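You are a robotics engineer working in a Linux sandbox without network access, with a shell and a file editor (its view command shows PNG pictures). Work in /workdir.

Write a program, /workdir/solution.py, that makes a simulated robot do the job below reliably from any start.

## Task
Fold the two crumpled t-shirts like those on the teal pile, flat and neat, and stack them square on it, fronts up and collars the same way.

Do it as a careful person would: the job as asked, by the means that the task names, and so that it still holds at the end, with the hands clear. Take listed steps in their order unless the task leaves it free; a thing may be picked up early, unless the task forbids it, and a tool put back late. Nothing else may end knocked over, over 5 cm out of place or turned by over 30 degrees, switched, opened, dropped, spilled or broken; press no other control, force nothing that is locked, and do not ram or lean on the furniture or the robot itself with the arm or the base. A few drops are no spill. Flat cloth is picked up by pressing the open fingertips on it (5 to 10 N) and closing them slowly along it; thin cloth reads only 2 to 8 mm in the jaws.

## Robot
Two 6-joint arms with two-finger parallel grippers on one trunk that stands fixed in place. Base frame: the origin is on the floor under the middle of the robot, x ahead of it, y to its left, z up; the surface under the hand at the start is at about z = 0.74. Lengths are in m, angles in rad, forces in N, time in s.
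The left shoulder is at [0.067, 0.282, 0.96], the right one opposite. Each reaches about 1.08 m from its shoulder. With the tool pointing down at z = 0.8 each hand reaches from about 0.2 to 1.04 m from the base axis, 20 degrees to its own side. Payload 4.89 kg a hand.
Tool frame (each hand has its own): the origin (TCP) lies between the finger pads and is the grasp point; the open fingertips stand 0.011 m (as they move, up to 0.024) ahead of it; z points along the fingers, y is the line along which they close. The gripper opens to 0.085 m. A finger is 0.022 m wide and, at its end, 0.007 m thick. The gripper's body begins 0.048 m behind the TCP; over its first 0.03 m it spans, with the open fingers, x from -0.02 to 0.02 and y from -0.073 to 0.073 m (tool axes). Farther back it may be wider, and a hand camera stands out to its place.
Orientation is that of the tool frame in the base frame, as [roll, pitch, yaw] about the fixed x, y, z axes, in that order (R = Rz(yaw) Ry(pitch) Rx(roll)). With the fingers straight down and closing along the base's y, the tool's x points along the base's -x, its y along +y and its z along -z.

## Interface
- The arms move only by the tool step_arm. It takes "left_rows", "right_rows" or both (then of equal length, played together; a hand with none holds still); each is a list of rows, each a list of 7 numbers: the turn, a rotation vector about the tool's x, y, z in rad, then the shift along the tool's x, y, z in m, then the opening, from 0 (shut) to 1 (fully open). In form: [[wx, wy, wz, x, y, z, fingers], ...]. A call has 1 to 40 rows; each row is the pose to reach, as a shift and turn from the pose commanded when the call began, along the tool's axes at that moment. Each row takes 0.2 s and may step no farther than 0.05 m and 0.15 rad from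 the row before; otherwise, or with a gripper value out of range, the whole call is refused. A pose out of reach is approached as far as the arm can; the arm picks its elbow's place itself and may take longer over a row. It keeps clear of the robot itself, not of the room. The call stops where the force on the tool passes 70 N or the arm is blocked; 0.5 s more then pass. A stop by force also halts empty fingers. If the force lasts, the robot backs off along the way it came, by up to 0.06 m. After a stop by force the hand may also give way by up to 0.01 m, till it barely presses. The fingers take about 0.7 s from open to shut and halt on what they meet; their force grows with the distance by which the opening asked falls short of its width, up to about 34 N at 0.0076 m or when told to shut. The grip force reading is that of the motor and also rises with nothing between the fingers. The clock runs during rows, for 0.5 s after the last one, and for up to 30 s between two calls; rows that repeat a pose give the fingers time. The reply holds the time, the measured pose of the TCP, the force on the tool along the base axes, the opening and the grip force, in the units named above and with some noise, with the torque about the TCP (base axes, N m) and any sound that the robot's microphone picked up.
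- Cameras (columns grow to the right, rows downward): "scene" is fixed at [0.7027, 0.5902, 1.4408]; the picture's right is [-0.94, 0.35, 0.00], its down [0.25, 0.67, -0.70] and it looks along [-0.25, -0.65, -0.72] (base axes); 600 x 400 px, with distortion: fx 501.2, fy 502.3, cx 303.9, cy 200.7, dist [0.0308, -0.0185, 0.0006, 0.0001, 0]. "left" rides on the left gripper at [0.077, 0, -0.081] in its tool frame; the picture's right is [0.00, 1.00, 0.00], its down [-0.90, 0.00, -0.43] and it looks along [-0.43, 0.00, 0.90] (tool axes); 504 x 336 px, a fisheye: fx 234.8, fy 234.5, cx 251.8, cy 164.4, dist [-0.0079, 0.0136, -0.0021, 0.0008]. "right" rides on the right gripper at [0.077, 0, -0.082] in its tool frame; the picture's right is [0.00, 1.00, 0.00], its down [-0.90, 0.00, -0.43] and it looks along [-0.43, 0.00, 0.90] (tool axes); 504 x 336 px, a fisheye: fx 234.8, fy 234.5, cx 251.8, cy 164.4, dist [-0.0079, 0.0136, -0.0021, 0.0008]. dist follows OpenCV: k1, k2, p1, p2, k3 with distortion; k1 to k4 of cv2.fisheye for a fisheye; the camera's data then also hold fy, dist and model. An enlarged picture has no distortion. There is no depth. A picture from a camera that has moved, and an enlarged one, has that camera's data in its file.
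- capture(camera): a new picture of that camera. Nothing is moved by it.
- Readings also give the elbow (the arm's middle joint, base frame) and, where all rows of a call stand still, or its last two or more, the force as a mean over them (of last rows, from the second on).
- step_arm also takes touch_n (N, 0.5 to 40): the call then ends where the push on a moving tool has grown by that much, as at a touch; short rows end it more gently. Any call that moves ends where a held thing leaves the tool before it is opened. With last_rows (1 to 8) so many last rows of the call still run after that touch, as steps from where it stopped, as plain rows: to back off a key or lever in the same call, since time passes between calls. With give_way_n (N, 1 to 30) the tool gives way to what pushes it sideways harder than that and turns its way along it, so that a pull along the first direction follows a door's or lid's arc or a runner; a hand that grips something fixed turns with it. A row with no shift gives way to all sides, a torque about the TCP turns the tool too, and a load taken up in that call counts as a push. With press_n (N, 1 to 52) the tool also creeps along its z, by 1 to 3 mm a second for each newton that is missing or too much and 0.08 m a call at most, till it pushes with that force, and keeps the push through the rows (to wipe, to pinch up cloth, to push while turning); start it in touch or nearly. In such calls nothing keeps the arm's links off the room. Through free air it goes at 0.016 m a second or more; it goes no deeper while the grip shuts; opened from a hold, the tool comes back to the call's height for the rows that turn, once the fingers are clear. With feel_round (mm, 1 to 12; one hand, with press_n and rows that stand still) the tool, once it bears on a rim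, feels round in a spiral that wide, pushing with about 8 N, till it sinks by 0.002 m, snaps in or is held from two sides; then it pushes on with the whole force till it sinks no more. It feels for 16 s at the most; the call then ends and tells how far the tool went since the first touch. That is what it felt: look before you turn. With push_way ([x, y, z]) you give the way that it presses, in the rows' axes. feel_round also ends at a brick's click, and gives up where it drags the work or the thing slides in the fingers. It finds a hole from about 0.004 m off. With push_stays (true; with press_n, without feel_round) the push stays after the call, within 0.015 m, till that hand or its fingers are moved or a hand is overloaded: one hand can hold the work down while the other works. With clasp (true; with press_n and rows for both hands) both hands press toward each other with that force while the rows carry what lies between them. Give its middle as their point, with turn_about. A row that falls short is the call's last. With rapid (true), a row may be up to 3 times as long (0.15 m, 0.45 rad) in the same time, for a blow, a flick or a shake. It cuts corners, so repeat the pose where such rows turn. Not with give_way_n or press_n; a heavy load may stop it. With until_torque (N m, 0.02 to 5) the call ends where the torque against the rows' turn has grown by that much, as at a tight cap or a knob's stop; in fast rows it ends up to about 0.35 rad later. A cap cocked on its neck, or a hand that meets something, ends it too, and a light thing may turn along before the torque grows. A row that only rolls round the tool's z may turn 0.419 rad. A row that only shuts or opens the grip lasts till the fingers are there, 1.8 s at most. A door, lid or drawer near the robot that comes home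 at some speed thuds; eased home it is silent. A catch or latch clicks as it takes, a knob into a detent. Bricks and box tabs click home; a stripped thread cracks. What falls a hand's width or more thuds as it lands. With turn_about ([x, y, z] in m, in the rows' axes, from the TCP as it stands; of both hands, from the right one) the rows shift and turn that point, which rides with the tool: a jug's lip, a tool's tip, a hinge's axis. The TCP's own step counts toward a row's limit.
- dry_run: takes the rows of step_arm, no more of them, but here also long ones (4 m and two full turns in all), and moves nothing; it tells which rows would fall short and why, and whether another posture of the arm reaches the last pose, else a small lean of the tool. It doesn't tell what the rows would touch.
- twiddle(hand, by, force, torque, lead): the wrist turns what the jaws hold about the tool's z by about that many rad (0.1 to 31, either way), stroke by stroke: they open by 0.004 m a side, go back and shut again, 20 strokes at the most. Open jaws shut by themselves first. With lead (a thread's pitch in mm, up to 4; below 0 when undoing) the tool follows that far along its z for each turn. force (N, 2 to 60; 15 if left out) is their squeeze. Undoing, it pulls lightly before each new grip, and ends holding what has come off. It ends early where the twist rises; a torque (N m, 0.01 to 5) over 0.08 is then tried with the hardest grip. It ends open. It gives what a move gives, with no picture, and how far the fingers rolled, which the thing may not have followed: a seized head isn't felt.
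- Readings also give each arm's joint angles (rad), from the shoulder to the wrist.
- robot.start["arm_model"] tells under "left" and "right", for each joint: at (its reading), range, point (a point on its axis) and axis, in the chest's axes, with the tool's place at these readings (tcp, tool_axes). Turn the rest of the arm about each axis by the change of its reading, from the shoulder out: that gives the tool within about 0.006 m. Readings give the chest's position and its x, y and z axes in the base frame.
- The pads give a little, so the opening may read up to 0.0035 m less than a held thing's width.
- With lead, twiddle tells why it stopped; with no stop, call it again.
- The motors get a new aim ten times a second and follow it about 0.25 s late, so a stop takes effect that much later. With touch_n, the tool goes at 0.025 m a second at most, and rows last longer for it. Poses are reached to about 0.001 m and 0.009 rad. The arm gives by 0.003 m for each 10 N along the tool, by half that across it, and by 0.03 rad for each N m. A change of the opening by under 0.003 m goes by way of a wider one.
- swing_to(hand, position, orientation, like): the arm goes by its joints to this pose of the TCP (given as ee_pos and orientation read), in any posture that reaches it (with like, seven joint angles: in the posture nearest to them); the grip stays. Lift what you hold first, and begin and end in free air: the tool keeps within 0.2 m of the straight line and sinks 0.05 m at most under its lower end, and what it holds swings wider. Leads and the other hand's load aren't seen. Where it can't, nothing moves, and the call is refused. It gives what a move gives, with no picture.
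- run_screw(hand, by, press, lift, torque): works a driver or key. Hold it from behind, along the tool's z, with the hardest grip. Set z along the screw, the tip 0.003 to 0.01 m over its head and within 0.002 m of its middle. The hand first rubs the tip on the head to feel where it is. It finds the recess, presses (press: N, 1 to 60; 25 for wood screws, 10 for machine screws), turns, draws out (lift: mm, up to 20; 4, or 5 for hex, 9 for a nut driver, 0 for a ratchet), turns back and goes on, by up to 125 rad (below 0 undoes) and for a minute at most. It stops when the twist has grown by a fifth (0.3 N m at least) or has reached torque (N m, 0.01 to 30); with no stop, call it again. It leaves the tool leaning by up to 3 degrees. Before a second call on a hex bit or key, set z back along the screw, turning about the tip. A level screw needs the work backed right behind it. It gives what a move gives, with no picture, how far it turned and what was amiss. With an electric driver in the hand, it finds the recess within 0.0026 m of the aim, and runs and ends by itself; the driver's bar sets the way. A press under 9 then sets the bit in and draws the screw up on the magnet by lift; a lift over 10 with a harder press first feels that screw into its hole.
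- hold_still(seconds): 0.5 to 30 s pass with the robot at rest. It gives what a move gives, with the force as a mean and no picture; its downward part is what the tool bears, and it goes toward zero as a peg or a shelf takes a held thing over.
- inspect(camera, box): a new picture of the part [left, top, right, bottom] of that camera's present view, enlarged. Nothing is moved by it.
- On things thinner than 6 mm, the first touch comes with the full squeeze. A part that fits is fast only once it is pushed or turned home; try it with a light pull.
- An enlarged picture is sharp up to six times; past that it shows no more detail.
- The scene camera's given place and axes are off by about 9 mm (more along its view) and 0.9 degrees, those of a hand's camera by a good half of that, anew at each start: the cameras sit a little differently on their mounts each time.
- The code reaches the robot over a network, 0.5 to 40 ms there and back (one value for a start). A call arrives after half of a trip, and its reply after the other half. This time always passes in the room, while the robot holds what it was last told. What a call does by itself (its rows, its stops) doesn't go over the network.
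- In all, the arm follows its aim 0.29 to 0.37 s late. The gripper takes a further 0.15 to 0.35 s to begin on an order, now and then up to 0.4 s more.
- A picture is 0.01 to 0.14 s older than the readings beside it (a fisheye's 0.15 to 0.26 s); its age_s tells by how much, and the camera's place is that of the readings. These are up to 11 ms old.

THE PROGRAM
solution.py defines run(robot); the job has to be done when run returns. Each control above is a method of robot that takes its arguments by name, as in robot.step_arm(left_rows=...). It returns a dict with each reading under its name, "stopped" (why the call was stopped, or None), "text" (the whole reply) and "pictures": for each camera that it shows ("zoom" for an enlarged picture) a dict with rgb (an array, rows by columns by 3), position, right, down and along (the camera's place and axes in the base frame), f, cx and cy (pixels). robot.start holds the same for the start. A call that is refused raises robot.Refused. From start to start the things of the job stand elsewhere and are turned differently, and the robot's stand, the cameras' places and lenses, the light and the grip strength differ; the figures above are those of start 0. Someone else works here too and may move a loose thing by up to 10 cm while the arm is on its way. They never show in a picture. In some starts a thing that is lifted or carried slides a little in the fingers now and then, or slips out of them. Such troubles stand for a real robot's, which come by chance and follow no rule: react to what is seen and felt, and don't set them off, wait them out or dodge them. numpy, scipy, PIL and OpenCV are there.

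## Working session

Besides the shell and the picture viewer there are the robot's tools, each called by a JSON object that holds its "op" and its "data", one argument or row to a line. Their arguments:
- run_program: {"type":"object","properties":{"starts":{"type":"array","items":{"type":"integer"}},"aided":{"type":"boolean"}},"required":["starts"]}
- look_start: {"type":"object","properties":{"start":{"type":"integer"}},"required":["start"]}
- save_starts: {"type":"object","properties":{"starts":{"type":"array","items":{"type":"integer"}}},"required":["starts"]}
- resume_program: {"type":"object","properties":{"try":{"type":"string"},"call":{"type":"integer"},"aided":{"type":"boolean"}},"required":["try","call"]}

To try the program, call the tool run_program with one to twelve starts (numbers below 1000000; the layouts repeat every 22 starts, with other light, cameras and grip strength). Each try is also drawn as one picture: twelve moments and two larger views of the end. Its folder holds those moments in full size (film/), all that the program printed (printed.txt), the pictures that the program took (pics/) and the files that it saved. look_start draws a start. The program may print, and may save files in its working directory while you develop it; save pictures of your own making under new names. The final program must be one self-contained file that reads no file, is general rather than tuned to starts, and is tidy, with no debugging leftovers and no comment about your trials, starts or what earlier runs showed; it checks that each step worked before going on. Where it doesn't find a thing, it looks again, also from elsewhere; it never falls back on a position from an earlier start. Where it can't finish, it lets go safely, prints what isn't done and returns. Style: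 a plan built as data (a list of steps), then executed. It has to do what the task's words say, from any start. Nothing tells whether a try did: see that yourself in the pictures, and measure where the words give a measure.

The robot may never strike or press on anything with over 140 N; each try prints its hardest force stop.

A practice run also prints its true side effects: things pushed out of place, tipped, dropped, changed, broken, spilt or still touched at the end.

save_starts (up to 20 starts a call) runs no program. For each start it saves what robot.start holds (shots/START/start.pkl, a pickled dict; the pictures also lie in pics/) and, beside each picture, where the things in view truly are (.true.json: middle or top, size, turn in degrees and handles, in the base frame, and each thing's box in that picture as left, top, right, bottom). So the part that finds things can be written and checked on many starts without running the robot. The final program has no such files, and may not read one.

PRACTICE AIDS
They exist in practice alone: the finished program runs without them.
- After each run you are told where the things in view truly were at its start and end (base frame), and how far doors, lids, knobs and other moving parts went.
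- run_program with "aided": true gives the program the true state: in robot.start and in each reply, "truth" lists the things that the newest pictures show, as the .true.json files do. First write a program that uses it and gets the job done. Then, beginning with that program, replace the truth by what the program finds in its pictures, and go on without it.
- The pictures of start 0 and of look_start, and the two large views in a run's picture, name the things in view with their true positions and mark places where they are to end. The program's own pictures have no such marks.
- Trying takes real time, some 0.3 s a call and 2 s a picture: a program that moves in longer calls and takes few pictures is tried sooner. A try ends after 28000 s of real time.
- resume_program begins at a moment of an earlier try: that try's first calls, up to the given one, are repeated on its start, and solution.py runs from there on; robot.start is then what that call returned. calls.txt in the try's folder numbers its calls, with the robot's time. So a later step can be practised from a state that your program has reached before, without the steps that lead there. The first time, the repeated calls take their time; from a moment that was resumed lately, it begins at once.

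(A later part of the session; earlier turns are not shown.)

```bash
cd /workdir; cat dev/p0_head.py dev/p1_arms.py
```

```text
"""Folds two crumpled t-shirts and stacks them on the teal pile."""
import cv2
import numpy as np
from scipy.ndimage import map_coordinates
from scipy.optimize import least_squares
from scipy.spatial.transform import Rotation

HANDS = ("left", "right")
SIDE = {"left": 1, "right": -1}
OTHER = {"left": "right", "right": "left"}
TABLE_Z = 0.74
X, Y = np.array([1.0, 0.0]), np.array([0.0, 1.0])


class Setback(Exception):
    """A step did not work; the shirt has to be looked at again."""


def unit(v):
    v = np.asarray(v, float)
    return v / (np.linalg.norm(v) + 1e-12)


def perp(v):
    """v turned a quarter to the left."""
    return np.array([-v[1], v[0]])


def heading(v):
    return float(np.degrees(np.arctan2(v[1], v[0])))


def direction(degrees):
    return np.array([np.cos(np.radians(degrees)), np.sin(np.radians(degrees))])


def wrap(degrees, period=360):
    return (degrees + period / 2) % period - period / 2


def dist(a, b):
    return float(np.linalg.norm(np.subtract(a, b)))


def over(xy, height):
    """The point that high over the table."""
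    return np.array([xy[0], xy[1], TABLE_Z + height])


def turn(axis, degrees):
    return cv2.Rodrigues(unit(axis) * np.radians(degrees))[0]


def polyline(points, spacing=0.006):
    """Evenly spaced points along the line through the given ones."""
    points = np.asarray(points, float)
    run = np.r_[0, np.cumsum(np.linalg.norm(np.diff(points, axis=0), axis=1))]
    at = np.linspace(0, run[-1], max(2, int(round(run[-1] / spacing)) + 1))
    return np.c_[np.interp(at, run, points[:, 0]), np.interp(at, run, points[:, 1])]


# ---------------------------------------------------------------- arms

ARM_BASE = {"left": np.array([0.06, 0.42]), "right": np.array([0.06, -0.42])}
TIP = 0.024  # places of a hand are those of its shut fingertips, this far ahead of the TCP
SHOULDER_Z, ARM_OFFSET, WRIST_LINK, TOOL_LINK, ARM_LENGTH = 0.96, 0.133, 0.1, 0.242 + TIP, 0.795
MOST_LEAN = 42  # degrees; with more the wrist comes near the table
FAST, BRISK, SLOW = 0.135, 0.09, 0.045  # m a row


def pointing_down(yaw=0.0, pitch=0.0, roll=0.0):
    """The tool's axes; with yaw 0 the fingers close along y and the camera faces away from the robot."""
    return turn((0, 0, 1), yaw) @ turn((0, 1, 0), -pitch) @ turn((1, 0, 0), roll) @ np.diag([-1.0, 1.0, -1.0])


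def arm_plane(hand, xy):
    """Heading (degrees) of the arm that reaches xy, and how far out along it xy lies."""
    d = np.asarray(xy[:2]) - ARM_BASE[hand]
    r = max(np.linalg.norm(d), ARM_OFFSET + 0.01)
    return heading(d) + SIDE[hand] * np.degrees(np.arcsin(ARM_OFFSET / r)), np.sqrt(r * r - ARM_OFFSET ** 2)


def within_reach(hand, p, axes):
    wrist = p - TOOL_LINK * axes[:, 2]
    way, out = arm_plane(hand, wrist)
    link = WRIST_LINK * unit([-axes[2, 2], axes[:2, 2] @ direction(way)])
    return np.hypot(out - link[0], wrist[2] - link[1] - SHOULDER_Z) < ARM_LENGTH


def leaning(hand, p, axes, degrees):
    """The axes with the fingers leant outward, away from the arm's base."""
    return turn((*-perp(direction(arm_plane(hand, p)[0])), 0), degrees) @ axes


def lean_needed(hand, p, axes=pointing_down()):
    """By how many degrees the fingers have to lean outward to reach p."""
    if within_reach(hand, p, axes):
        return 0.0
    low, high = 0.0, 80.0
    for _ in range(9):
        mid = (low + high) / 2
        low, high = (low, mid) if within_reach(hand, p, leaning(hand, p, axes, mid)) else (mid, high)
    return high


def reaching(hand, p, axes):
    """The tool's axes nearest to the given ones with which the hand reaches p."""
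    return leaning(hand, p, axes, lean_needed(hand, p, axes))


def clearance(places):
    """The gap, seen from above, between the middle lines of the two arms with their hands at these places."""
    lines = []
    for hand, xy in places.items():
        way = direction(arm_plane(hand, xy)[0])
        wrist = xy[:2] - WRIST_LINK * way
        lines.append(polyline([xy[:2], wrist, wrist + SIDE[hand] * ARM_OFFSET * perp(way), ARM_BASE[hand]], 0.02))
    return np.linalg.norm(lines[0][:, None] - lines[1], axis=2).min()


def workable(places, lean=MOST_LEAN):
    """Whether the hands get down to these places on the table."""
    return all(lean_needed(h, over(xy, 0)) <= lean for h, xy in places.items()) and \
        (len(places) < 2 or clearance(places) > 0.118)


def handiest(xy):
    return min(HANDS, key=lambda h: dist(xy, ARM_BASE[h]))


class Aim:
    """Where a hand is to go; what is None stays. Given axes hold as they are, else the tool leans to reach."""

    def __init__(self, p=None, yaw=None, grip=None, axes=None, roll=None):
        self.p, self.yaw, self.grip, self.axes, self.roll = p, yaw, grip, axes, roll


class Arms:
    """Turns aims in the base frame into rows for step_arm."""

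    def __init__(self, robot):
        self.robot, self.reading = robot, robot.start
        self.grip = {h: min(1.0, self.opening(h) / 0.085) for h in HANDS}
        self.yaw = {h: heading(self.axes(h)[:2, 1]) - 90 for h in HANDS}
        self.roll = {h: 0.0 for h in HANDS}

    def place(self, hand):
        return self.reading[hand + "_ee_pos"] + TIP * self.axes(hand)[:, 2]

    def axes(self, hand):
        return Rotation.from_euler("xyz", self.reading[hand + "_orientation"]).as_matrix()

    def opening(self, hand):
        return self.reading[hand + "_opening"]

    def force(self, hand):
        return np.array(self.reading[hand + "_contact_force"], float)

    def move(self, *legs, step=FAST, hold=0, **options):
        """Runs through the legs, each a dict of aims by hand, with "step" or "rows" if it has its own pace."""
        hands = [h for h in HANDS if any(h in leg for leg in legs)]
        rapid = max(leg.get("step", step) for leg in legs) > SLOW
        tracks = {h: [(self.place(h), self.axes(h), self.grip[h])] for h in hands}
        for leg in legs:
            count = max([leg.get("rows", 1)] + [int(dist(tracks[h][-1][0], leg[h].p) / leg.get("step", step))
                                                for h in hands if h in leg and leg[h].p is not None])
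            while True:
                pieces = {h: self._piece(h, tracks[h][-1], leg.get(h, Aim()), count) for h in hands}
                if all(self._within([tracks[h][-1]] + pieces[h], leg.get("step", step), 0.42 if rapid else 0.14)
                       for h in hands) or count > 80:
                    break
                count += 1
            for h in hands:
                tracks[h] += pieces[h]
                aim = leg.get(h, Aim())
                self.yaw[h] = self.yaw[h] if aim.yaw is None else aim.yaw
                self.roll[h] = self.roll[h] if aim.roll is None else aim.roll
        tracks = {h: t[1:] + t[-1:] * hold for h, t in tracks.items()}
        for first in range(0, len(tracks[hands[0]]), 40):
            part = {h: t[first:first + 40] for h, t in tracks.items()}
            rows = {h + "_rows": self._rows(h, t) for h, t in part.items()}
            self.reading = self.robot.step_arm(**rows, **options, **({"rapid": True} if rapid else {}))
            self.grip.update({h: t[-1][2] for h, t in part.items()})
            if self.reading["stopped"]:
                break
        return self.reading["stopped"]

    def _piece(self, hand, start, aim, count):
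        p0, axes0, grip0 = start
        p1 = p0 if aim.p is None else np.asarray(aim.p, float)
        grip1 = grip0 if aim.grip is None else aim.grip
        yaw0, roll0 = self.yaw[hand], self.roll[hand]
        yaw1, roll1 = yaw0 if aim.yaw is None else aim.yaw, roll0 if aim.roll is None else aim.roll
        still = aim.p is None and aim.yaw is None and aim.axes is None and aim.roll is None

        def plain(share):
            upright = pointing_down(yaw0 + share * (yaw1 - yaw0), 0, roll0 + share * (roll1 - roll0))
            return reaching(hand, p0 + share * (p1 - p0), upright)

        off0 = Rotation.from_matrix(plain(0).T @ axes0).as_rotvec()
        off1 = off0 if still else np.zeros(3) if aim.axes is None else \
            Rotation.from_matrix(plain(1).T @ aim.axes).as_rotvec()
        return [(p0 + s * (p1 - p0), plain(s) @ Rotation.from_rotvec(off0 + s * (off1 - off0)).as_matrix(),
                 grip0 + s * (grip1 - grip0)) for s in np.arange(1, count + 1) / count]

    @staticmethod
    def _within(track, shift, angle):
        return all(dist(a[0], b[0]) <= shift + 1e-6 and np.trace(a[1].T @ b[1]) >= 1 + 2 * np.cos(angle)
                   for a, b in zip(track, track[1:]))

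    def _rows(self, hand, track):
        tcp, axes0 = self.reading[hand + "_ee_pos"], self.axes(hand)
        return [[*Rotation.from_matrix(axes0.T @ axes).as_rotvec().tolist(),
                 *(axes0.T @ (p - TIP * axes[:, 2] - tcp)).tolist(), float(np.clip(grip, 0, 1))]
                for p, axes, grip in track]
```

```bash
cd /workdir; cat dev/p2_eyes.py dev/p2b_shirt.py
```

```text
# ---------------------------------------------------------------- pictures

MAP_X, MAP_Y, MAP_SIZE, PIXEL = 1.3, 1.1, (600, 1050), 0.002  # the top view: its far left corner, rows and columns


def to_world(pixels):
    pixels = np.asarray(pixels, float)
    return np.stack([MAP_X - pixels[..., 1] * PIXEL, MAP_Y - pixels[..., 0] * PIXEL], -1)


def to_map(xy):
    xy = np.asarray(xy, float)
    return np.stack([(MAP_Y - xy[..., 1]) / PIXEL, (MAP_X - xy[..., 0]) / PIXEL], -1)


def blur(image, sigma):
    return cv2.GaussianBlur(image.astype(np.float32), (0, 0), sigma)


def morph(mask, operation, size):
    kernel = cv2.getStructuringElement(cv2.MORPH_ELLIPSE, (size, size))
    return cv2.morphologyEx(mask.astype(np.uint8), operation, kernel) > 0


class View:
    """A hand camera's picture; mount is the shift and turn by which the camera sits off its given place."""

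    def __init__(self, hand, picture, mount=np.zeros(6)):
        self.hand, self.picture, self.rgb = hand, picture, np.ascontiguousarray(picture["rgb"])
        given = Rotation.from_matrix(np.array([picture[k] for k in ("right", "down", "along")]).T).as_matrix()
        self.origin = np.asarray(picture["position"], float) + given @ mount[:3]
        self.axes = given @ Rotation.from_rotvec(mount[3:]).as_matrix()
        self._grids = {}

    def project(self, points):
        q = (points - self.origin) @ self.axes
        r = np.hypot(q[..., 0], q[..., 1]) + 1e-12
        angle = np.arctan2(r, q[..., 2])
        scale = angle * np.polyval([*self.picture["dist"][::-1], 1], angle * angle) / r
        return (self.picture["cx"] + self.picture["f"] * q[..., 0] * scale,
                self.picture["cy"] + self.picture["fy"] * q[..., 1] * scale)

    def from_above(self, image, height=0.0):
        """The image laid on the level plane that high over the table."""
        if height not in self._grids:
            xy = to_world(np.stack(np.meshgrid(np.arange(MAP_SIZE[1]), np.arange(MAP_SIZE[0])), -1))
            u, v = self.project(np.dstack([xy, np.full(MAP_SIZE, TABLE_Z + height)]))
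            self._grids[height] = u.astype(np.float32), v.astype(np.float32)
        return cv2.remap(image, *self._grids[height], cv2.INTER_LINEAR)

    def clear(self, height=0.0):
        """The part of the top view that neither the lens's rim nor the open fingers hide."""
        v, u = np.mgrid[:self.rgb.shape[0], :self.rgb.shape[1]]
        u, v = np.abs(u - self.picture["cx"]) / self.picture["f"], (v - self.picture["cy"]) / self.picture["f"]
        free = (np.hypot(u, v) < 1.04) & (v < 0.56) & ~((v > 0.13) & (u > 0.29) & (u < 0.5 + 1.2 * v))
        return self.from_above(free.astype(np.float32), height) > 0.99

    def balanced(self):
        """The picture with the table's colour as white."""
        rgb = self.rgb.astype(np.float32) + 2
        top = rgb.max(2)
        pale = (top >= np.percentile(top, 55)) & (rgb.min(2) > 0.5 * top)
        return rgb / np.median(rgb[pale], 0)

    def cloth(self, colour, height=0.004):
        """The top view's mask of cloth of that colour, without its print."""
        r, g, b = cv2.split(self.from_above(self.balanced(), height) + 0.01)
        if colour == "orange":
            mask = (r > 1.33 * g) & (r > 1.75 * b)
        elif colour == "green":
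            mask = (g > 1.12 * r) & (g > 1.38 * b)
        else:
            mask = (g > 1.4 * r) & (b > 1.35 * r)
        return morph(mask & (np.maximum(r, g) > 0.08), cv2.MORPH_OPEN, 3)


def find_mounts(views):
    """How each hand's camera sits: the mounts with which the rays to the same spots of cloth meet best."""
    height = 0.035
    origins, axes = np.array([v.origin for v in views]), np.array([v.axes for v in views])
    owner = np.array([HANDS.index(v.hand) for v in views])
    mounts = np.zeros((2, 6))
    for loss in ("soft_l1", "cauchy"):
        placed = [View(v.hand, v.picture, mounts[k]) for v, k in zip(views, owner)]
        textures = [_texture(v, height) for v in placed]
        pairs, rays = [], []
        for i, j in zip(*np.tril_indices(len(views), -1)):
            if dist(origins[i], origins[j]) < 0.45:
                spots = _track(textures[i], textures[j])
                pairs += [(i, j)] * len(spots[0])
                rays.append(np.stack([(np.c_[to_world(s), np.full(len(s), TABLE_Z + height)] - placed[k].origin)
                                      @ placed[k].axes for s, k in zip(spots, (i, j))], 1))
        if len(pairs) < 40:
            break
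        pairs, rays = np.array(pairs), np.concatenate(rays)

        def gaps(flat):
            m = flat.reshape(2, 6)
            turned = axes @ Rotation.from_rotvec(m[owner, 3:]).as_matrix()
            shifted = origins + np.einsum("nij,nj->ni", axes, m[owner, :3])
            lines = np.einsum("nkij,nkj->nki", turned[pairs], rays)
            normal = np.cross(lines[:, 0], lines[:, 1])
            gap = ((shifted[pairs[:, 0]] - shifted[pairs[:, 1]]) * normal).sum(1) / np.linalg.norm(normal, axis=1)
            return np.r_[gap / 0.001, (m / np.repeat([0.005, 0.008], 3)).ravel()]

        mounts = least_squares(gaps, mounts.ravel(), loss=loss, x_scale=0.005).x.reshape(2, 6)
    return dict(zip(HANDS, mounts))


def _texture(view, height):
    rgb = view.from_above(view.balanced(), height) + 0.04
    coloured = morph(rgb.max(2) > 1.7 * rgb.min(2), cv2.MORPH_OPEN, 5)
    coloured = morph(morph(coloured, cv2.MORPH_CLOSE, 31), cv2.MORPH_DILATE, 7)
    grey = np.log(rgb.mean(2))
    return (np.clip(128 + 200 * (grey - blur(grey, 8)), 0, 255).astype(np.uint8),
            coloured & morph(view.clear(height), cv2.MORPH_ERODE, 15))


def _track(first, second):
    spots = cv2.goodFeaturesToTrack(first[0], 150, 0.02, 6, mask=(first[1] & second[1]).astype(np.uint8), blockSize=7)
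    if spots is None:
        return np.zeros((0, 2)), np.zeros((0, 2))
    there, found, error = cv2.calcOpticalFlowPyrLK(first[0], second[0], spots, None, winSize=(17, 17))
    back, refound, _ = cv2.calcOpticalFlowPyrLK(second[0], first[0], there, None, winSize=(17, 17))
    good = ((found & refound) > 0)[:, 0] & (np.linalg.norm(back - spots, axis=2)[:, 0] < 0.4) & (error[:, 0] < 22)
    return spots[good, 0], there[good, 0]


class Shape:
    """The outline of a piece of cloth on the table."""

    def __init__(self, view, colour, contour, height):
        self.view, self.colour, self.height = view, colour, height
        self.mask = cv2.drawContours(np.zeros(MAP_SIZE, np.uint8), [contour], -1, 1, -1) > 0
        self.outline = to_world(contour[:, 0])
        self.points = to_world(np.argwhere(self.mask)[:, ::-1])
        self.centre = self.points.mean(0)
        self.area = len(self.points) * PIXEL ** 2
        self.whole = bool(view.clear(height)[morph(self.mask, cv2.MORPH_DILATE, 5)].all())
        outer, inner = (cv2.distanceTransform(m.astype(np.uint8), cv2.DIST_L2, 0) for m in (~self.mask, self.mask))
        self._distance = blur(np.where(self.mask, 0.5 - inner, outer - 0.5), 0.8) * PIXEL

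    def outside(self, xy):
        """How far these points lie outside the outline; below zero within it."""
        pixels = to_map(xy)
        return map_coordinates(self._distance, [pixels[..., 1].ravel(), pixels[..., 0].ravel()], float, 1,
                               mode="nearest").reshape(pixels.shape[:-1])

    def covers(self, xy):
        return self.outside(xy) < 0

    def tip(self, way):
        """The outermost point in that direction, and the way from it into the cloth."""
        out = self.outline @ way
        point = self.outline[out > out.max() - 0.003].mean(0)
        return point, self.inward(point)

    def inward(self, point, radius=0.045):
        return unit(self.points[np.linalg.norm(self.points - point, axis=1) < radius].mean(0) - point)

    def ends(self):
        """The two points farthest apart."""
        hull = self.outline[cv2.convexHull(self.outline.astype(np.float32), returnPoints=False)[:, 0]]
        apart = np.linalg.norm(hull[:, None] - hull, axis=2)
        i, j = np.unravel_index(apart.argmax(), apart.shape)
        return hull[i], hull[j]


def find_shape(view, colour, table=None, height=0.004):
    """The largest piece of cloth of that colour (on the table, once that is known), or None."""
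    mask = view.cloth(colour, height)
    if table is not None:
        xy = to_world(np.stack(np.meshgrid(np.arange(MAP_SIZE[1]), np.arange(MAP_SIZE[0])), -1))
        mask &= table.holds(xy, -0.06)
    contours = cv2.findContours(morph(mask, cv2.MORPH_CLOSE, 5).astype(np.uint8), cv2.RETR_EXTERNAL,
                                cv2.CHAIN_APPROX_NONE)[0]
    largest = max(contours, key=cv2.contourArea, default=None)
    if largest is None or cv2.contourArea(largest) * PIXEL ** 2 < 0.006:
        return None
    return Shape(view, colour, largest, height)


class Table:
    """The table's near, far and left edge, found as long straight lines round the things that lie on it."""

    def __init__(self, views, things):
        greys = np.array([np.where(morph(v.clear(), cv2.MORPH_ERODE, 9),
                                   np.log(blur(v.from_above(v.balanced()).mean(2), 1.2) + 0.03), np.nan)
                          for v in views])
        low, high = np.min(things, 0), np.max(things, 0)
        self.near = self._edge(greys, 0, low[0] - 0.42, low[0] - 0.06, low[1] + 0.15, high[1] + 0.3, True)
        self.far = self._edge(greys, 0, max(high[0] + 0.06, self.near + 0.5), self.near + 0.95,
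                              low[1], high[1] + 0.3, False)
        self.left = self._edge(greys, 1, high[1] + 0.2, min(high[1] + 0.9, MAP_Y - 0.02),
                               self.near + 0.03, self.near + 0.4, False)

    @staticmethod
    def _edge(greys, axis, start, end, side0, side1, last):
        greys = greys if axis == 0 else greys.transpose(0, 2, 1)
        along, across = (MAP_X, MAP_Y) if axis == 0 else (MAP_Y, MAP_X)
        band = greys[:, :, int((across - side1) / PIXEL):int((across - side0) / PIXEL)]
        steps = np.ma.masked_invalid(band[:, 4:] - band[:, :-4]).transpose(1, 0, 2).reshape(band.shape[1] - 4, -1)
        strength = np.abs(np.ma.median(steps, axis=1).filled(0)) * (steps.count(1) > 60)
        places = along - (np.arange(len(strength)) + 2) * PIXEL
        strength[(places < start) | (places > end)] = 0
        strong = np.flatnonzero(strength >= min(0.5 * strength.max(), 0.15))
        first = strong[0] if last else strong[-1]
        window = np.arange(max(first - 5, 0), min(first + 6, len(strength)))
        return float(places[window[strength[window].argmax()]])

    def holds(self, xy, margin=0.0):
        xy = np.asarray(xy)
        return (xy[..., 0] > self.near + margin) & (xy[..., 0] < self.far - margin) & (xy[..., 1] < self.left - margin)


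# ---------------------------------------------------------------- the shirt

# Half of a flat shirt's outline: across from the middle, and up from the line between the collar's tips.
NECK = np.array([(0.0, -0.012), (0.03, -0.009), (0.049, 0.0), (0.056, -0.007)])
SHOULDER, CUFF_TOP, CUFF_LOW = np.array([0.135, -0.047]), np.array([0.235, -0.128]), np.array([0.175, -0.192])
ARMPIT, HEM_CORNER = np.array([0.152, -0.182]), np.array([0.151, -0.424])


def both_sides(points):
    points = np.asarray(points, float)
    return np.vstack([points[::-1] * (-1, 1), points])


def grid(across, up, spacing=0.01):
    return np.stack(np.meshgrid(np.arange(*across, spacing), np.arange(*up, spacing)), -1).reshape(-1, 2)


class Frame:
    """A shirt's own axes on the table: the origin between the collar's tips, up from the hem to the collar."""

    def __init__(self, origin, up, misfit=0.0):
        self.origin, self.up, self.misfit = np.asarray(origin, float), unit(up), misfit
        self.across = perp(self.up)

    def world(self, own):
        return self.origin + np.asarray(own, float) @ np.array([self.across, self.up])

    def own(self, xy):
        return (np.asarray(xy) - self.origin) @ np.array([self.across, self.up]).T


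def fit_frame(shape, line, frame, softness=0.003):
    """Shifts and turns the frame till the line, given in it, lies on the outline."""
    def gaps(pose):
        return shape.outside(Frame(pose[:2], direction(pose[2])).world(line))

    best = least_squares(gaps, [*frame.origin, heading(frame.up)], loss="soft_l1", f_scale=softness,
                         x_scale=[0.01, 0.01, 3], diff_step=None, max_nfev=30)
    return Frame(best.x[:2], direction(best.x[2]), float(np.sqrt(np.mean(best.fun ** 2))))


def find_collars(shape):
    """Frames in which the outline runs like a neck between two shoulders, the best first."""
    ring = polyline(np.vstack([shape.outline, shape.outline[:1]]), 0.004)
    chord = np.roll(ring, -14, 0) - np.roll(ring, 14, 0)
    middles = (np.roll(ring, -14, 0) + np.roll(ring, 14, 0)) / 2
    chest = grid((-0.09, 0.091), (-0.17, -0.04), 0.02)
    found = []
    for droop in (-0.008, 0.005, 0.02):
        line = polyline(both_sides([*NECK, SHOULDER - (0.005, droop)]), 0.005)
        rough = []
        for middle, along in zip(middles, chord):
            for frame in (Frame(middle, way * perp(along)) for way in (1, -1)):
                if shape.covers(frame.world([(0, -0.08), (0, 0.03)])).tolist() == [True, False]:
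                    frame.misfit = shape.outside(frame.world(line)).std()
                    rough.append(frame)
        for frame in _apart(rough)[:3]:
            frame = fit_frame(shape, line, frame)
            notch = shape.outside(frame.world(both_sides(NECK[:3])))
            frame.misfit += 0.02 * (1 - shape.covers(frame.world(chest)).mean()) + 0.5 * np.abs(notch).mean()
            found.append(frame)
    return _apart(found)


def _apart(frames):
    kept = []
    for frame in sorted(frames, key=lambda f: f.misfit):
        if all(dist(frame.origin, other.origin) > 0.03 for other in kept):
            kept.append(frame)
    return kept


def print_area(shape, frame):
    """How much of the pale print shows on the chest."""
    chest = to_map(frame.world(grid((-0.06, 0.061), (-0.22, -0.07), PIXEL))).round().astype(int)
    chest = np.clip(chest, 0, np.array(MAP_SIZE[::-1]) - 1)
    pale = morph(shape.mask, cv2.MORPH_ERODE, 5) & ~shape.view.cloth(shape.colour, shape.height) \
        & (shape.view.from_above(shape.view.balanced(), shape.height).min(2) > 0.35)
    return pale[chest[:, 1], chest[:, 0]].sum() * PIXEL ** 2


def edge_along(shape, start, way, most=0.3):
    """Where a walk from start, inside the cloth, leaves it."""
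    steps = start + np.arange(0, most, 0.001)[:, None] * way
    return steps[np.argmax(np.r_[shape.outside(steps)[:-1] > 0, True])]




def straight_edges(shape, shortest, longest):
    """Straight stretches of the outline between two outer corners: their ends, and the way into the cloth."""
    ring = polyline(np.vstack([shape.outline, shape.outline[:1]]), 0.003)[:-1]
    bulge = np.array([shape.covers(p + 0.02 * direction(np.arange(0, 360, 10)).T).mean() for p in ring])
    bulge = (np.roll(bulge, 1) + 2 * bulge + np.roll(bulge, -1)) / 4
    corners = [i for i in range(len(ring)) if bulge[i] < 0.37 and bulge[i] <= np.roll(bulge, 6 - i)[:13].min()]
    edges = []
    for i in corners:
        for j in corners:
            run = np.roll(ring, -i, 0)[:(j - i) % len(ring) + 1]
            if shortest < dist(ring[i], ring[j]) < longest and len(run) * 0.003 < 1.25 * dist(ring[i], ring[j]):
                inward = perp(unit(ring[j] - ring[i]))
                inward *= 1 if shape.covers(run[len(run) // 2] + 0.01 * inward) else -1
                if np.ptp(run[8:-8] @ inward) < 0.016:
                    edges.append((run, inward))
    return edges


def stitching(shape, run, inward):
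    """How much darker than the cloth beside it a line just inside that edge is."""
    depths = np.arange(0.004, 0.0241, 0.001)
    edge = run[10:-10]
    edge = cv2.blur(edge, (1, 7), borderType=cv2.BORDER_REFLECT)[3:-3]
    points = edge[:, None] + depths[:, None] * inward
    u, v = shape.view.project(np.dstack([points, np.full(points.shape[:2], TABLE_Z + shape.height)]))
    grey = np.log(map_coordinates(shape.view.rgb[..., :2].mean(2) + 3.0, [v, u], order=3, mode="nearest"))
    dip = np.median(np.minimum(grey[:, :-10], grey[:, 10:]) - grey[:, 5:-5], 0)
    return float(dip.max()), depths[5:-5][dip.argmax()]


def find_hem(shape):
    """The frame that a hem in the outline gives, and its two corners; None without one."""
    edges = straight_edges(shape, 0.27, 0.33)
    if not edges:
        return None
    run, inward = max(edges, key=lambda edge: stitching(shape, *edge)[0])
    return Frame((run[0] + run[-1]) / 2 - HEM_CORNER[1] * inward, inward), (run[0], run[-1])


def body_line(left=HEM_CORNER[0], right=HEM_CORNER[0]):
    """The hem and the sides below the sleeves, that far from the middle."""
    hem = HEM_CORNER[1]
    return np.vstack([polyline([(left, -0.22), (left, hem + 0.02)]), polyline([(-right, -0.22), (-right, hem + 0.02)]),
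                      polyline([(left - 0.02, hem), (0.02 - right, hem)])])


def sleeve_cover(shape, frame, side):
    """How much of that sleeve's place is covered."""
    corners = np.array([SHOULDER, CUFF_TOP, CUFF_LOW, ARMPIT], np.float32)
    inside = [p for p in grid((0.15, 0.24), (-0.2, -0.04), 0.005) if cv2.pointPolygonTest(corners, p.tolist(), False) > 0]
    return float(shape.covers(frame.world(np.array(inside) * (side, 1))).mean())
```

```bash
cd /workdir; cat dev/p3_cell.py dev/f1.py dev/e7.py
```

```text
# ---------------------------------------------------------------- looking, pinching, laying down

CAMERA_IN_TOOL, CAMERA_TILT = np.array([0.077, 0.0, -0.081 - TIP]), 25.5
SURVEY_POSES = [((0.55, 0.30, 1.2), (0, -8, 0)), ((0.62, 0.22, 1.03), (-80, -20, 0)), ((0.46, 0.25, 0.98), (0, 20, 0)),
                ((0.62, 0.33, 1.1), (60, -30, 0)), ((0.59, 0.32, 1.08), (0, -20, -30))]  # the left hand's; mirrored
HELD = 0.0015  # the jaws read more than this with cloth in them
JAWS = 0.085


class Pinch:
    """A place to pinch: the fingers close along `across` from that width, while the hand shifts by sweep."""

    def __init__(self, xy, across, width=0.042, height=0.0, force=7, sweep=(0, 0), roll=0.0):
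        self.xy, self.across, self.width = np.asarray(xy, float), unit(across), width
        self.height, self.force, self.sweep, self.roll = height, force, np.asarray(sweep, float), roll


def corner_pinch(point, inward, inset=0.02, **more):
    """Gathers a ridge that runs into the corner."""
    return Pinch(point + inset * inward - 0.005 * perp(inward), perp(inward), sweep=0.01 * perp(inward), **more)


def edge_pinch(point, inward, depth=0.026, gap=0.008, **more):
    """One finger stays on the cloth, that far from its edge; the other sweeps the edge up to it."""
    width = depth + gap
    return Pinch(point + (depth - width / 2) * inward, inward, width, sweep=width / 2 * inward, **more)


def by_side(a, b):
    return dict(zip(HANDS, sorted((a, b), key=lambda p: -p.xy[1])))


class Cell:
    """The robot at the table: what it knows of it, and the moves that all steps share."""

    def __init__(self, robot):
        self.robot, self.arms = robot, Arms(robot)
        self.mounts = {h: np.zeros(6) for h in HANDS}
        self.table = self.pile = self.middle = None
        self.places = {}

    def note(self, what, *details):
        pass

    def capture(self, hand):
        return View(hand, self.robot.capture(camera=hand)["pictures"][hand], self.mounts[hand])

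    def survey(self):
        views = [View(h, self.robot.start["pictures"][h]) for h in HANDS]
        for (x, y, z), (yaw, pitch, roll) in SURVEY_POSES:
            self.arms.move({h: Aim((x, SIDE[h] * y, z), SIDE[h] * yaw, 1.0,
                                   pointing_down(SIDE[h] * yaw, pitch, SIDE[h] * roll)) for h in HANDS}, hold=2)
            views += [self.capture(h) for h in HANDS]
        self.mounts = find_mounts(views)
        views = [View(v.hand, v.picture, self.mounts[v.hand]) for v in views[2:]]
        for colour in ("teal", "green", "orange"):
            shapes = [s for s in (find_shape(v, colour, None, 0.03) for v in views[:6]) if s]
            self.places[colour] = max(shapes, key=lambda s: (s.whole, -dist(s.centre, s.view.origin[:2]))).centre
        self.table = Table(views, list(self.places.values()))
        pile_y = self.places["teal"][1]
        self.middle = np.array([self.table.near + 0.28, np.clip(0.0, pile_y + 0.43, self.table.left - 0.58)])
        self.note("survey", self.places, vars(self.table), self.middle)

    def resting(self, hand):
        y = self.middle[1] + SIDE[hand] * 0.42
        return Aim((0.45, max(y, self.places["teal"][1]), 1.1), 0, roll=0)

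    def viewpoint(self, hand, xy, height):
        """From that high, as nearly straight above xy as the hand reaches."""
        for back in np.arange(0.0, 0.6, 0.03):
            origin = over(xy - back * unit(xy - ARM_BASE[hand]), height)
            pitch = np.degrees(np.arctan2(xy[0] - origin[0], height)) + 13 - CAMERA_TILT
            axes = pointing_down(0, pitch)
            if within_reach(hand, origin - axes @ CAMERA_IN_TOOL, axes):
                break
        return Aim(origin - axes @ CAMERA_IN_TOOL, 0, 1.0, axes, 0)

    def look(self, colour, height=0.56, level=0.004, hand=None):
        """The outline of that shirt; looks again, also from elsewhere, till all of it is in view."""
        spots = [self.places[colour]] + [self.middle + [0.08, y] for y in (0.0, 0.4, -0.4)]
        shape = None
        for attempt in range(6):
            xy = shape.centre if shape else spots[attempt % len(spots)]
            eye = hand if hand and not attempt else handiest(xy)
            self.arms.move({eye: self.viewpoint(eye, xy, height + 0.03 * min(attempt, 3)),
                            OTHER[eye]: self.resting(OTHER[eye])}, hold=2)
            shape = find_shape(self.capture(eye), colour, self.table, level)
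            if shape and (shape.whole or attempt >= 2):
                self.places[colour] = shape.centre
                self.note("look", shape)
                return shape
        raise Setback(f"the {colour} shirt is not to be seen")

    def yaw_for(self, hand, pinch, wish=None):
        """Of the two turns of the hand that close along the pinch's line, the one nearer to wish."""
        wish = arm_plane(hand, pinch.xy)[0] if wish is None else wish
        return wish + wrap(heading(pinch.across) - 90 - wish, 180)

    def trailing(self, hand, way, degrees, yaw=None):
        """The roll with which the fingertips trail behind a hand that goes that way."""
        return -degrees * float(way @ direction((self.arms.yaw[hand] if yaw is None else yaw) + 90))

    def pinch(self, pinches, wishes=None):
        """Presses the open fingertips on the cloth and closes them along it."""
        arms = self.arms
        if not workable({h: p.xy for h, p in pinches.items()}):
            raise Setback("a place to pinch is out of reach")
        yaws = {h: self.yaw_for(h, p, (wishes or {}).get(h)) for h, p in pinches.items()}
        rolls = {h: self.trailing(h, p.across, p.roll, yaws[h]) for h, p in pinches.items()}
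        idle = {h: self.resting(h) for h in HANDS if h not in pinches}
        arms.move({**idle, **{h: Aim(over(p.xy, p.height + 0.11), yaws[h], p.width / JAWS, roll=rolls[h])
                              for h, p in pinches.items()}},
                  {"step": 0.06, **{h: Aim(over(p.xy, p.height + 0.015)) for h, p in pinches.items()}},
                  {h: Aim(over(p.xy, p.height + 0.004)) for h, p in pinches.items()}, hold=1)
        self.note("over", {h: (p.xy.round(3), round(yaws[h])) for h, p in pinches.items()})
        arms.move({"rows": 3, **{h: Aim(over(p.xy, p.height + 0.002)) for h, p in pinches.items()}},
                  {"rows": 5, **{h: Aim(over(p.xy + p.sweep, p.height + 0.005), grip=0.0) for h, p in pinches.items()}},
                  step=SLOW, hold=2, press_n=max(p.force for p in pinches.values()))
        self.note("pinched")
        self.check_held(pinches)

    def check_held(self, hands):
        empty = [h for h in hands if self.arms.opening(h) < HELD]
        if empty:
            raise Setback(f"no cloth in the {' and '.join(empty)} hand")

    def carry(self, *legs, **options):
        """A move with cloth in the hands that it names."""
        self.arms.move(*legs, **options)
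        self.note("carried")
        self.check_held([h for h in HANDS if any(h in leg for leg in legs)])

    def let_go(self, hands, width=0.042, away=(0, 0)):
        """Opens the hands and lifts them off the cloth, aslant toward away."""
        arms = self.arms
        away = np.r_[away, 0.0]
        arms.move({"rows": 2, **{h: Aim(arms.place(h) + (0, 0, 0.004), grip=width / JAWS) for h in hands}},
                  {"rows": 2, **{h: Aim() for h in hands}},
                  {"rows": 2, **{h: Aim(arms.place(h) + away + (0, 0, 0.025)) for h in hands}},
                  {"step": BRISK, **{h: Aim(arms.place(h) + 1.5 * away + (0, 0, 0.11)) for h in hands}})

    def grab_heap(self, hand, shape, height=0.035):
        yaw = arm_plane(hand, shape.centre)[0]
        self.arms.move({hand: Aim(over(shape.centre, 0.17), yaw, 0.5, roll=0), OTHER[hand]: self.resting(OTHER[hand])},
                       {"step": SLOW, hand: Aim(over(shape.centre, height))}, {hand: Aim(grip=0.0)})
        self.note("grabbed")
        self.check_held([hand])

    def lay_line(self, hand, colour):
        """Lets the shirt hang from one hand and draws it out along the table."""
        start, end = self.middle - SIDE[hand] * 0.2 * Y, self.middle + SIDE[hand] * 0.23 * Y
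        here = self.arms.place(hand)
        self.carry({hand: Aim(over((here[:2] + start) / 2, 0.38))},
                   {hand: Aim(over(start - SIDE[hand] * 0.05 * Y, 0.55), arm_plane(hand, self.middle)[0])},
                   {"rows": 2, hand: Aim()}, {"step": BRISK, hand: Aim(over(start, 0.44))},
                   {"step": BRISK, hand: Aim(over(end - SIDE[hand] * 0.05 * Y, 0.045))},
                   {"step": SLOW, hand: Aim(over(end, 0.016))}, step=0.12)
        self.let_go([hand])
        self.places[colour] = self.middle

    def pair(self, centre, across, width, height, yaws=None, rolls=None):
        """Aims for both hands, width apart; across leads from the right hand to the left."""
        return {h: Aim(over(centre + SIDE[h] * width / 2 * across, height), yaws and yaws[h], roll=rolls and rolls[h])
                for h in HANDS}

    def stretch(self, most, pull=2.2):
        """Draws the hands apart till the cloth between them is taut; gives their distance."""
        arms = self.arms
        left, right = arms.place("left"), arms.place("right")
        spare = max(most - dist(left, right), 0.004) / 2
        self.carry({h: Aim(arms.place(h) + SIDE[h] * spare * unit(left - right)) for h in HANDS},
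                   step=SLOW, touch_n=pull)
        return dist(arms.place("left"), arms.place("right"))

    def hang(self, pinches, most, drop):
        """Lifts the shirt by two places and pulls it taut over the middle; gives the hands' distance."""
        ends = {h: p.xy + p.sweep for h, p in pinches.items()}
        line, width = unit(ends["left"] - ends["right"]), dist(*ends.values())
        swing = wrap(90 - heading(line))
        self.pinch(pinches, {h: -SIDE[h] * 40 - swing / 2 for h in HANDS})
        yaws = {h: self.arms.yaw[h] + swing for h in HANDS}
        self.carry(self.pair(sum(ends.values()) / 2, line, width - 0.01, 0.18),
                   self.pair(self.middle, Y, width - 0.01, drop + 0.06, yaws), step=0.11)
        width = self.stretch(most) - 0.006
        self.note("width", round(width, 3))
        return width

    def spread(self, colour, pinches, most, drop=0.4, way=-X, span=(-0.22, 0.19), tilt=0):
        """Hangs the shirt from both hands and lays it down, drawing it that way."""
        width = self.hang(pinches, most, drop)
        start, end = (self.middle + s * way for s in span)
        rolls = {h: self.trailing(h, way, tilt) for h in HANDS}
        self.carry(self.pair(start, Y, width, drop + 0.02), {"rows": 2, "left": Aim()},
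                   {"step": 0.07, **self.pair(end - 0.04 * way, Y, width, 0.036, rolls=rolls)},
                   {"step": SLOW, **self.pair(end, Y, width, 0.012)}, step=BRISK)
        self.let_go(HANDS, *((0.03, 0.03 * way) if tilt else ()))
        self.places[colour] = self.middle
        return width

    def fold(self, pinches, point, way, wishes, level=0.01, rise=0.75, tilt=30):
        """Carries the pinched places to their mirror images in the line through point, across way."""
        self.pinch(pinches, wishes)
        ends = {h: p.xy + p.sweep for h, p in pinches.items()}
        radii = {h: (point - xy) @ way for h, xy in ends.items()}
        rolls = {h: self.trailing(h, way, tilt) for h in pinches}
        shares = np.linspace(0, 1, 3 + int(np.pi * max(radii.values()) / 0.04))[1:]
        self.carry(*[{h: Aim(over(ends[h] + r * (1 - np.cos(np.pi * s)) * way,
                                  rise * r * np.sin(np.pi * s) + level * s + 0.004 * (1 - s)),
                             roll=rolls[h] * max(0, 2 * s - 1)) for h, r in radii.items()} for s in shares], step=SLOW)
        self.note("laid")
        self.let_go(list(pinches), 0.024, 0.02 * way)


FOLD_AT = 0.09
def fit_body(s, f, left, right):
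    return fit_frame(s, np.vstack([polyline(both_sides(NECK)), body_line(left, right)]), f)

def measure(c, s, f):
    e = lambda p, w: f.own(edge_along(s, f.world(p), w[0] * f.across + w[1] * f.up)).round(3).tolist()
    c.note("measure", f.origin.round(3), round(heading(f.up), 1), round(f.misfit, 4),
           "hem", [e((u, -0.3), (0, -1))[1] for u in (-0.07, 0, 0.07)],
           "sides", [[e((0, v), (k, 0))[0] for v in (-0.05, -0.125, -0.2, -0.3, -0.4)] for k in (1, -1)],
           "top", [e((u, -0.1), (0, 1))[1] for u in (-0.08, -0.049, 0, 0.049, 0.08)])

def side_fold(c, s, f, k, V):
    out = k * f.across
    cuff = s.outline[np.argmax(np.where(f.own(s.outline)[:, 1] > -0.19, s.outline @ out, -9))]
    side = f.own(edge_along(s, f.world((0, -0.385)), out))[0]
    hem = f.own(edge_along(s, f.world((k * 0.125, -0.3)), -f.up))[1]
    ps = [edge_pinch(cuff - 0.006 * f.up, -out, V["depth"] + 0.006), edge_pinch(f.world((side, hem + 0.022)), -out, V["depth"])]
    near, far = sorted(ps, key=lambda p: p.xy[0])
    own = "left" if out[1] > 0 else "right"
    c.fold({own: far, OTHER[own]: near}, f.world((k * (FOLD_AT - 0.002), 0)), -out, {h: 0 for h in HANDS}, V["level"], V["rise"])

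def half_fold(c, s, f, V):
    hem = f.own(edge_along(s, f.world((0, -0.3)), -f.up))[1]
    at = (hem + V["over"]) / 2
    way = -f.up if V["half"] == "collar" else f.up
    ps = by_side(*[edge_pinch(edge_along(s, f.world((k * 0.066, -0.2)), -way), way, V["depth"] + 0.004, height=0.003) for k in (1, -1)])
    c.fold(ps, f.world((0, at)), way, {h: -SIDE[h] * 90 for h in HANDS}, 0.026, 0.7)
    return Frame(f.world((0, 2 * at)), -f.up) if V["half"] == "collar" else f

PACKAGE = polyline([(0.09, -0.2), (0.09, -0.035), *both_sides(NECK)[::-1], (-0.09, -0.035), (-0.09, -0.2), (-0.07, -0.222), (0.07, -0.222)])

def look_pile(c):
    s = c.look("teal", 0.42, 0.036, "right")
    pile = min((fit_frame(s, PACKAGE, Frame(s.centre + 0.11 * direction(a), direction(a))) for a in range(0, 360, 45)), key=lambda f: f.misfit)
    c.note("pile", pile.origin.round(3), heading(pile.up), pile.misfit)
    return pile
CLOSE = ("laid",)
def run(robot):
    c = restore(robot); colour = "orange"; V = dict(depth=0.024, rise=0.8, over=-0.02, level=0.018, half="hem")
    s = peek(c, colour); f = fit_body(s, find_hem(s)[0], 0.151, 0.151); measure(c, s, f)
    side_fold(c, s, f, 1, V)
    s = c.look(colour); f = fit_body(s, f, FOLD_AT, 0.151); measure(c, s, f)
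    side_fold(c, s, f, -1, V)
    s = c.look(colour); f = fit_body(s, f, FOLD_AT, FOLD_AT); measure(c, s, f)
    f = half_fold(c, s, f, V)
    c.places[colour] = f.world((0, -0.11))
    s = c.look(colour, 0.42, 0.014, "right"); c.note("scene")
```

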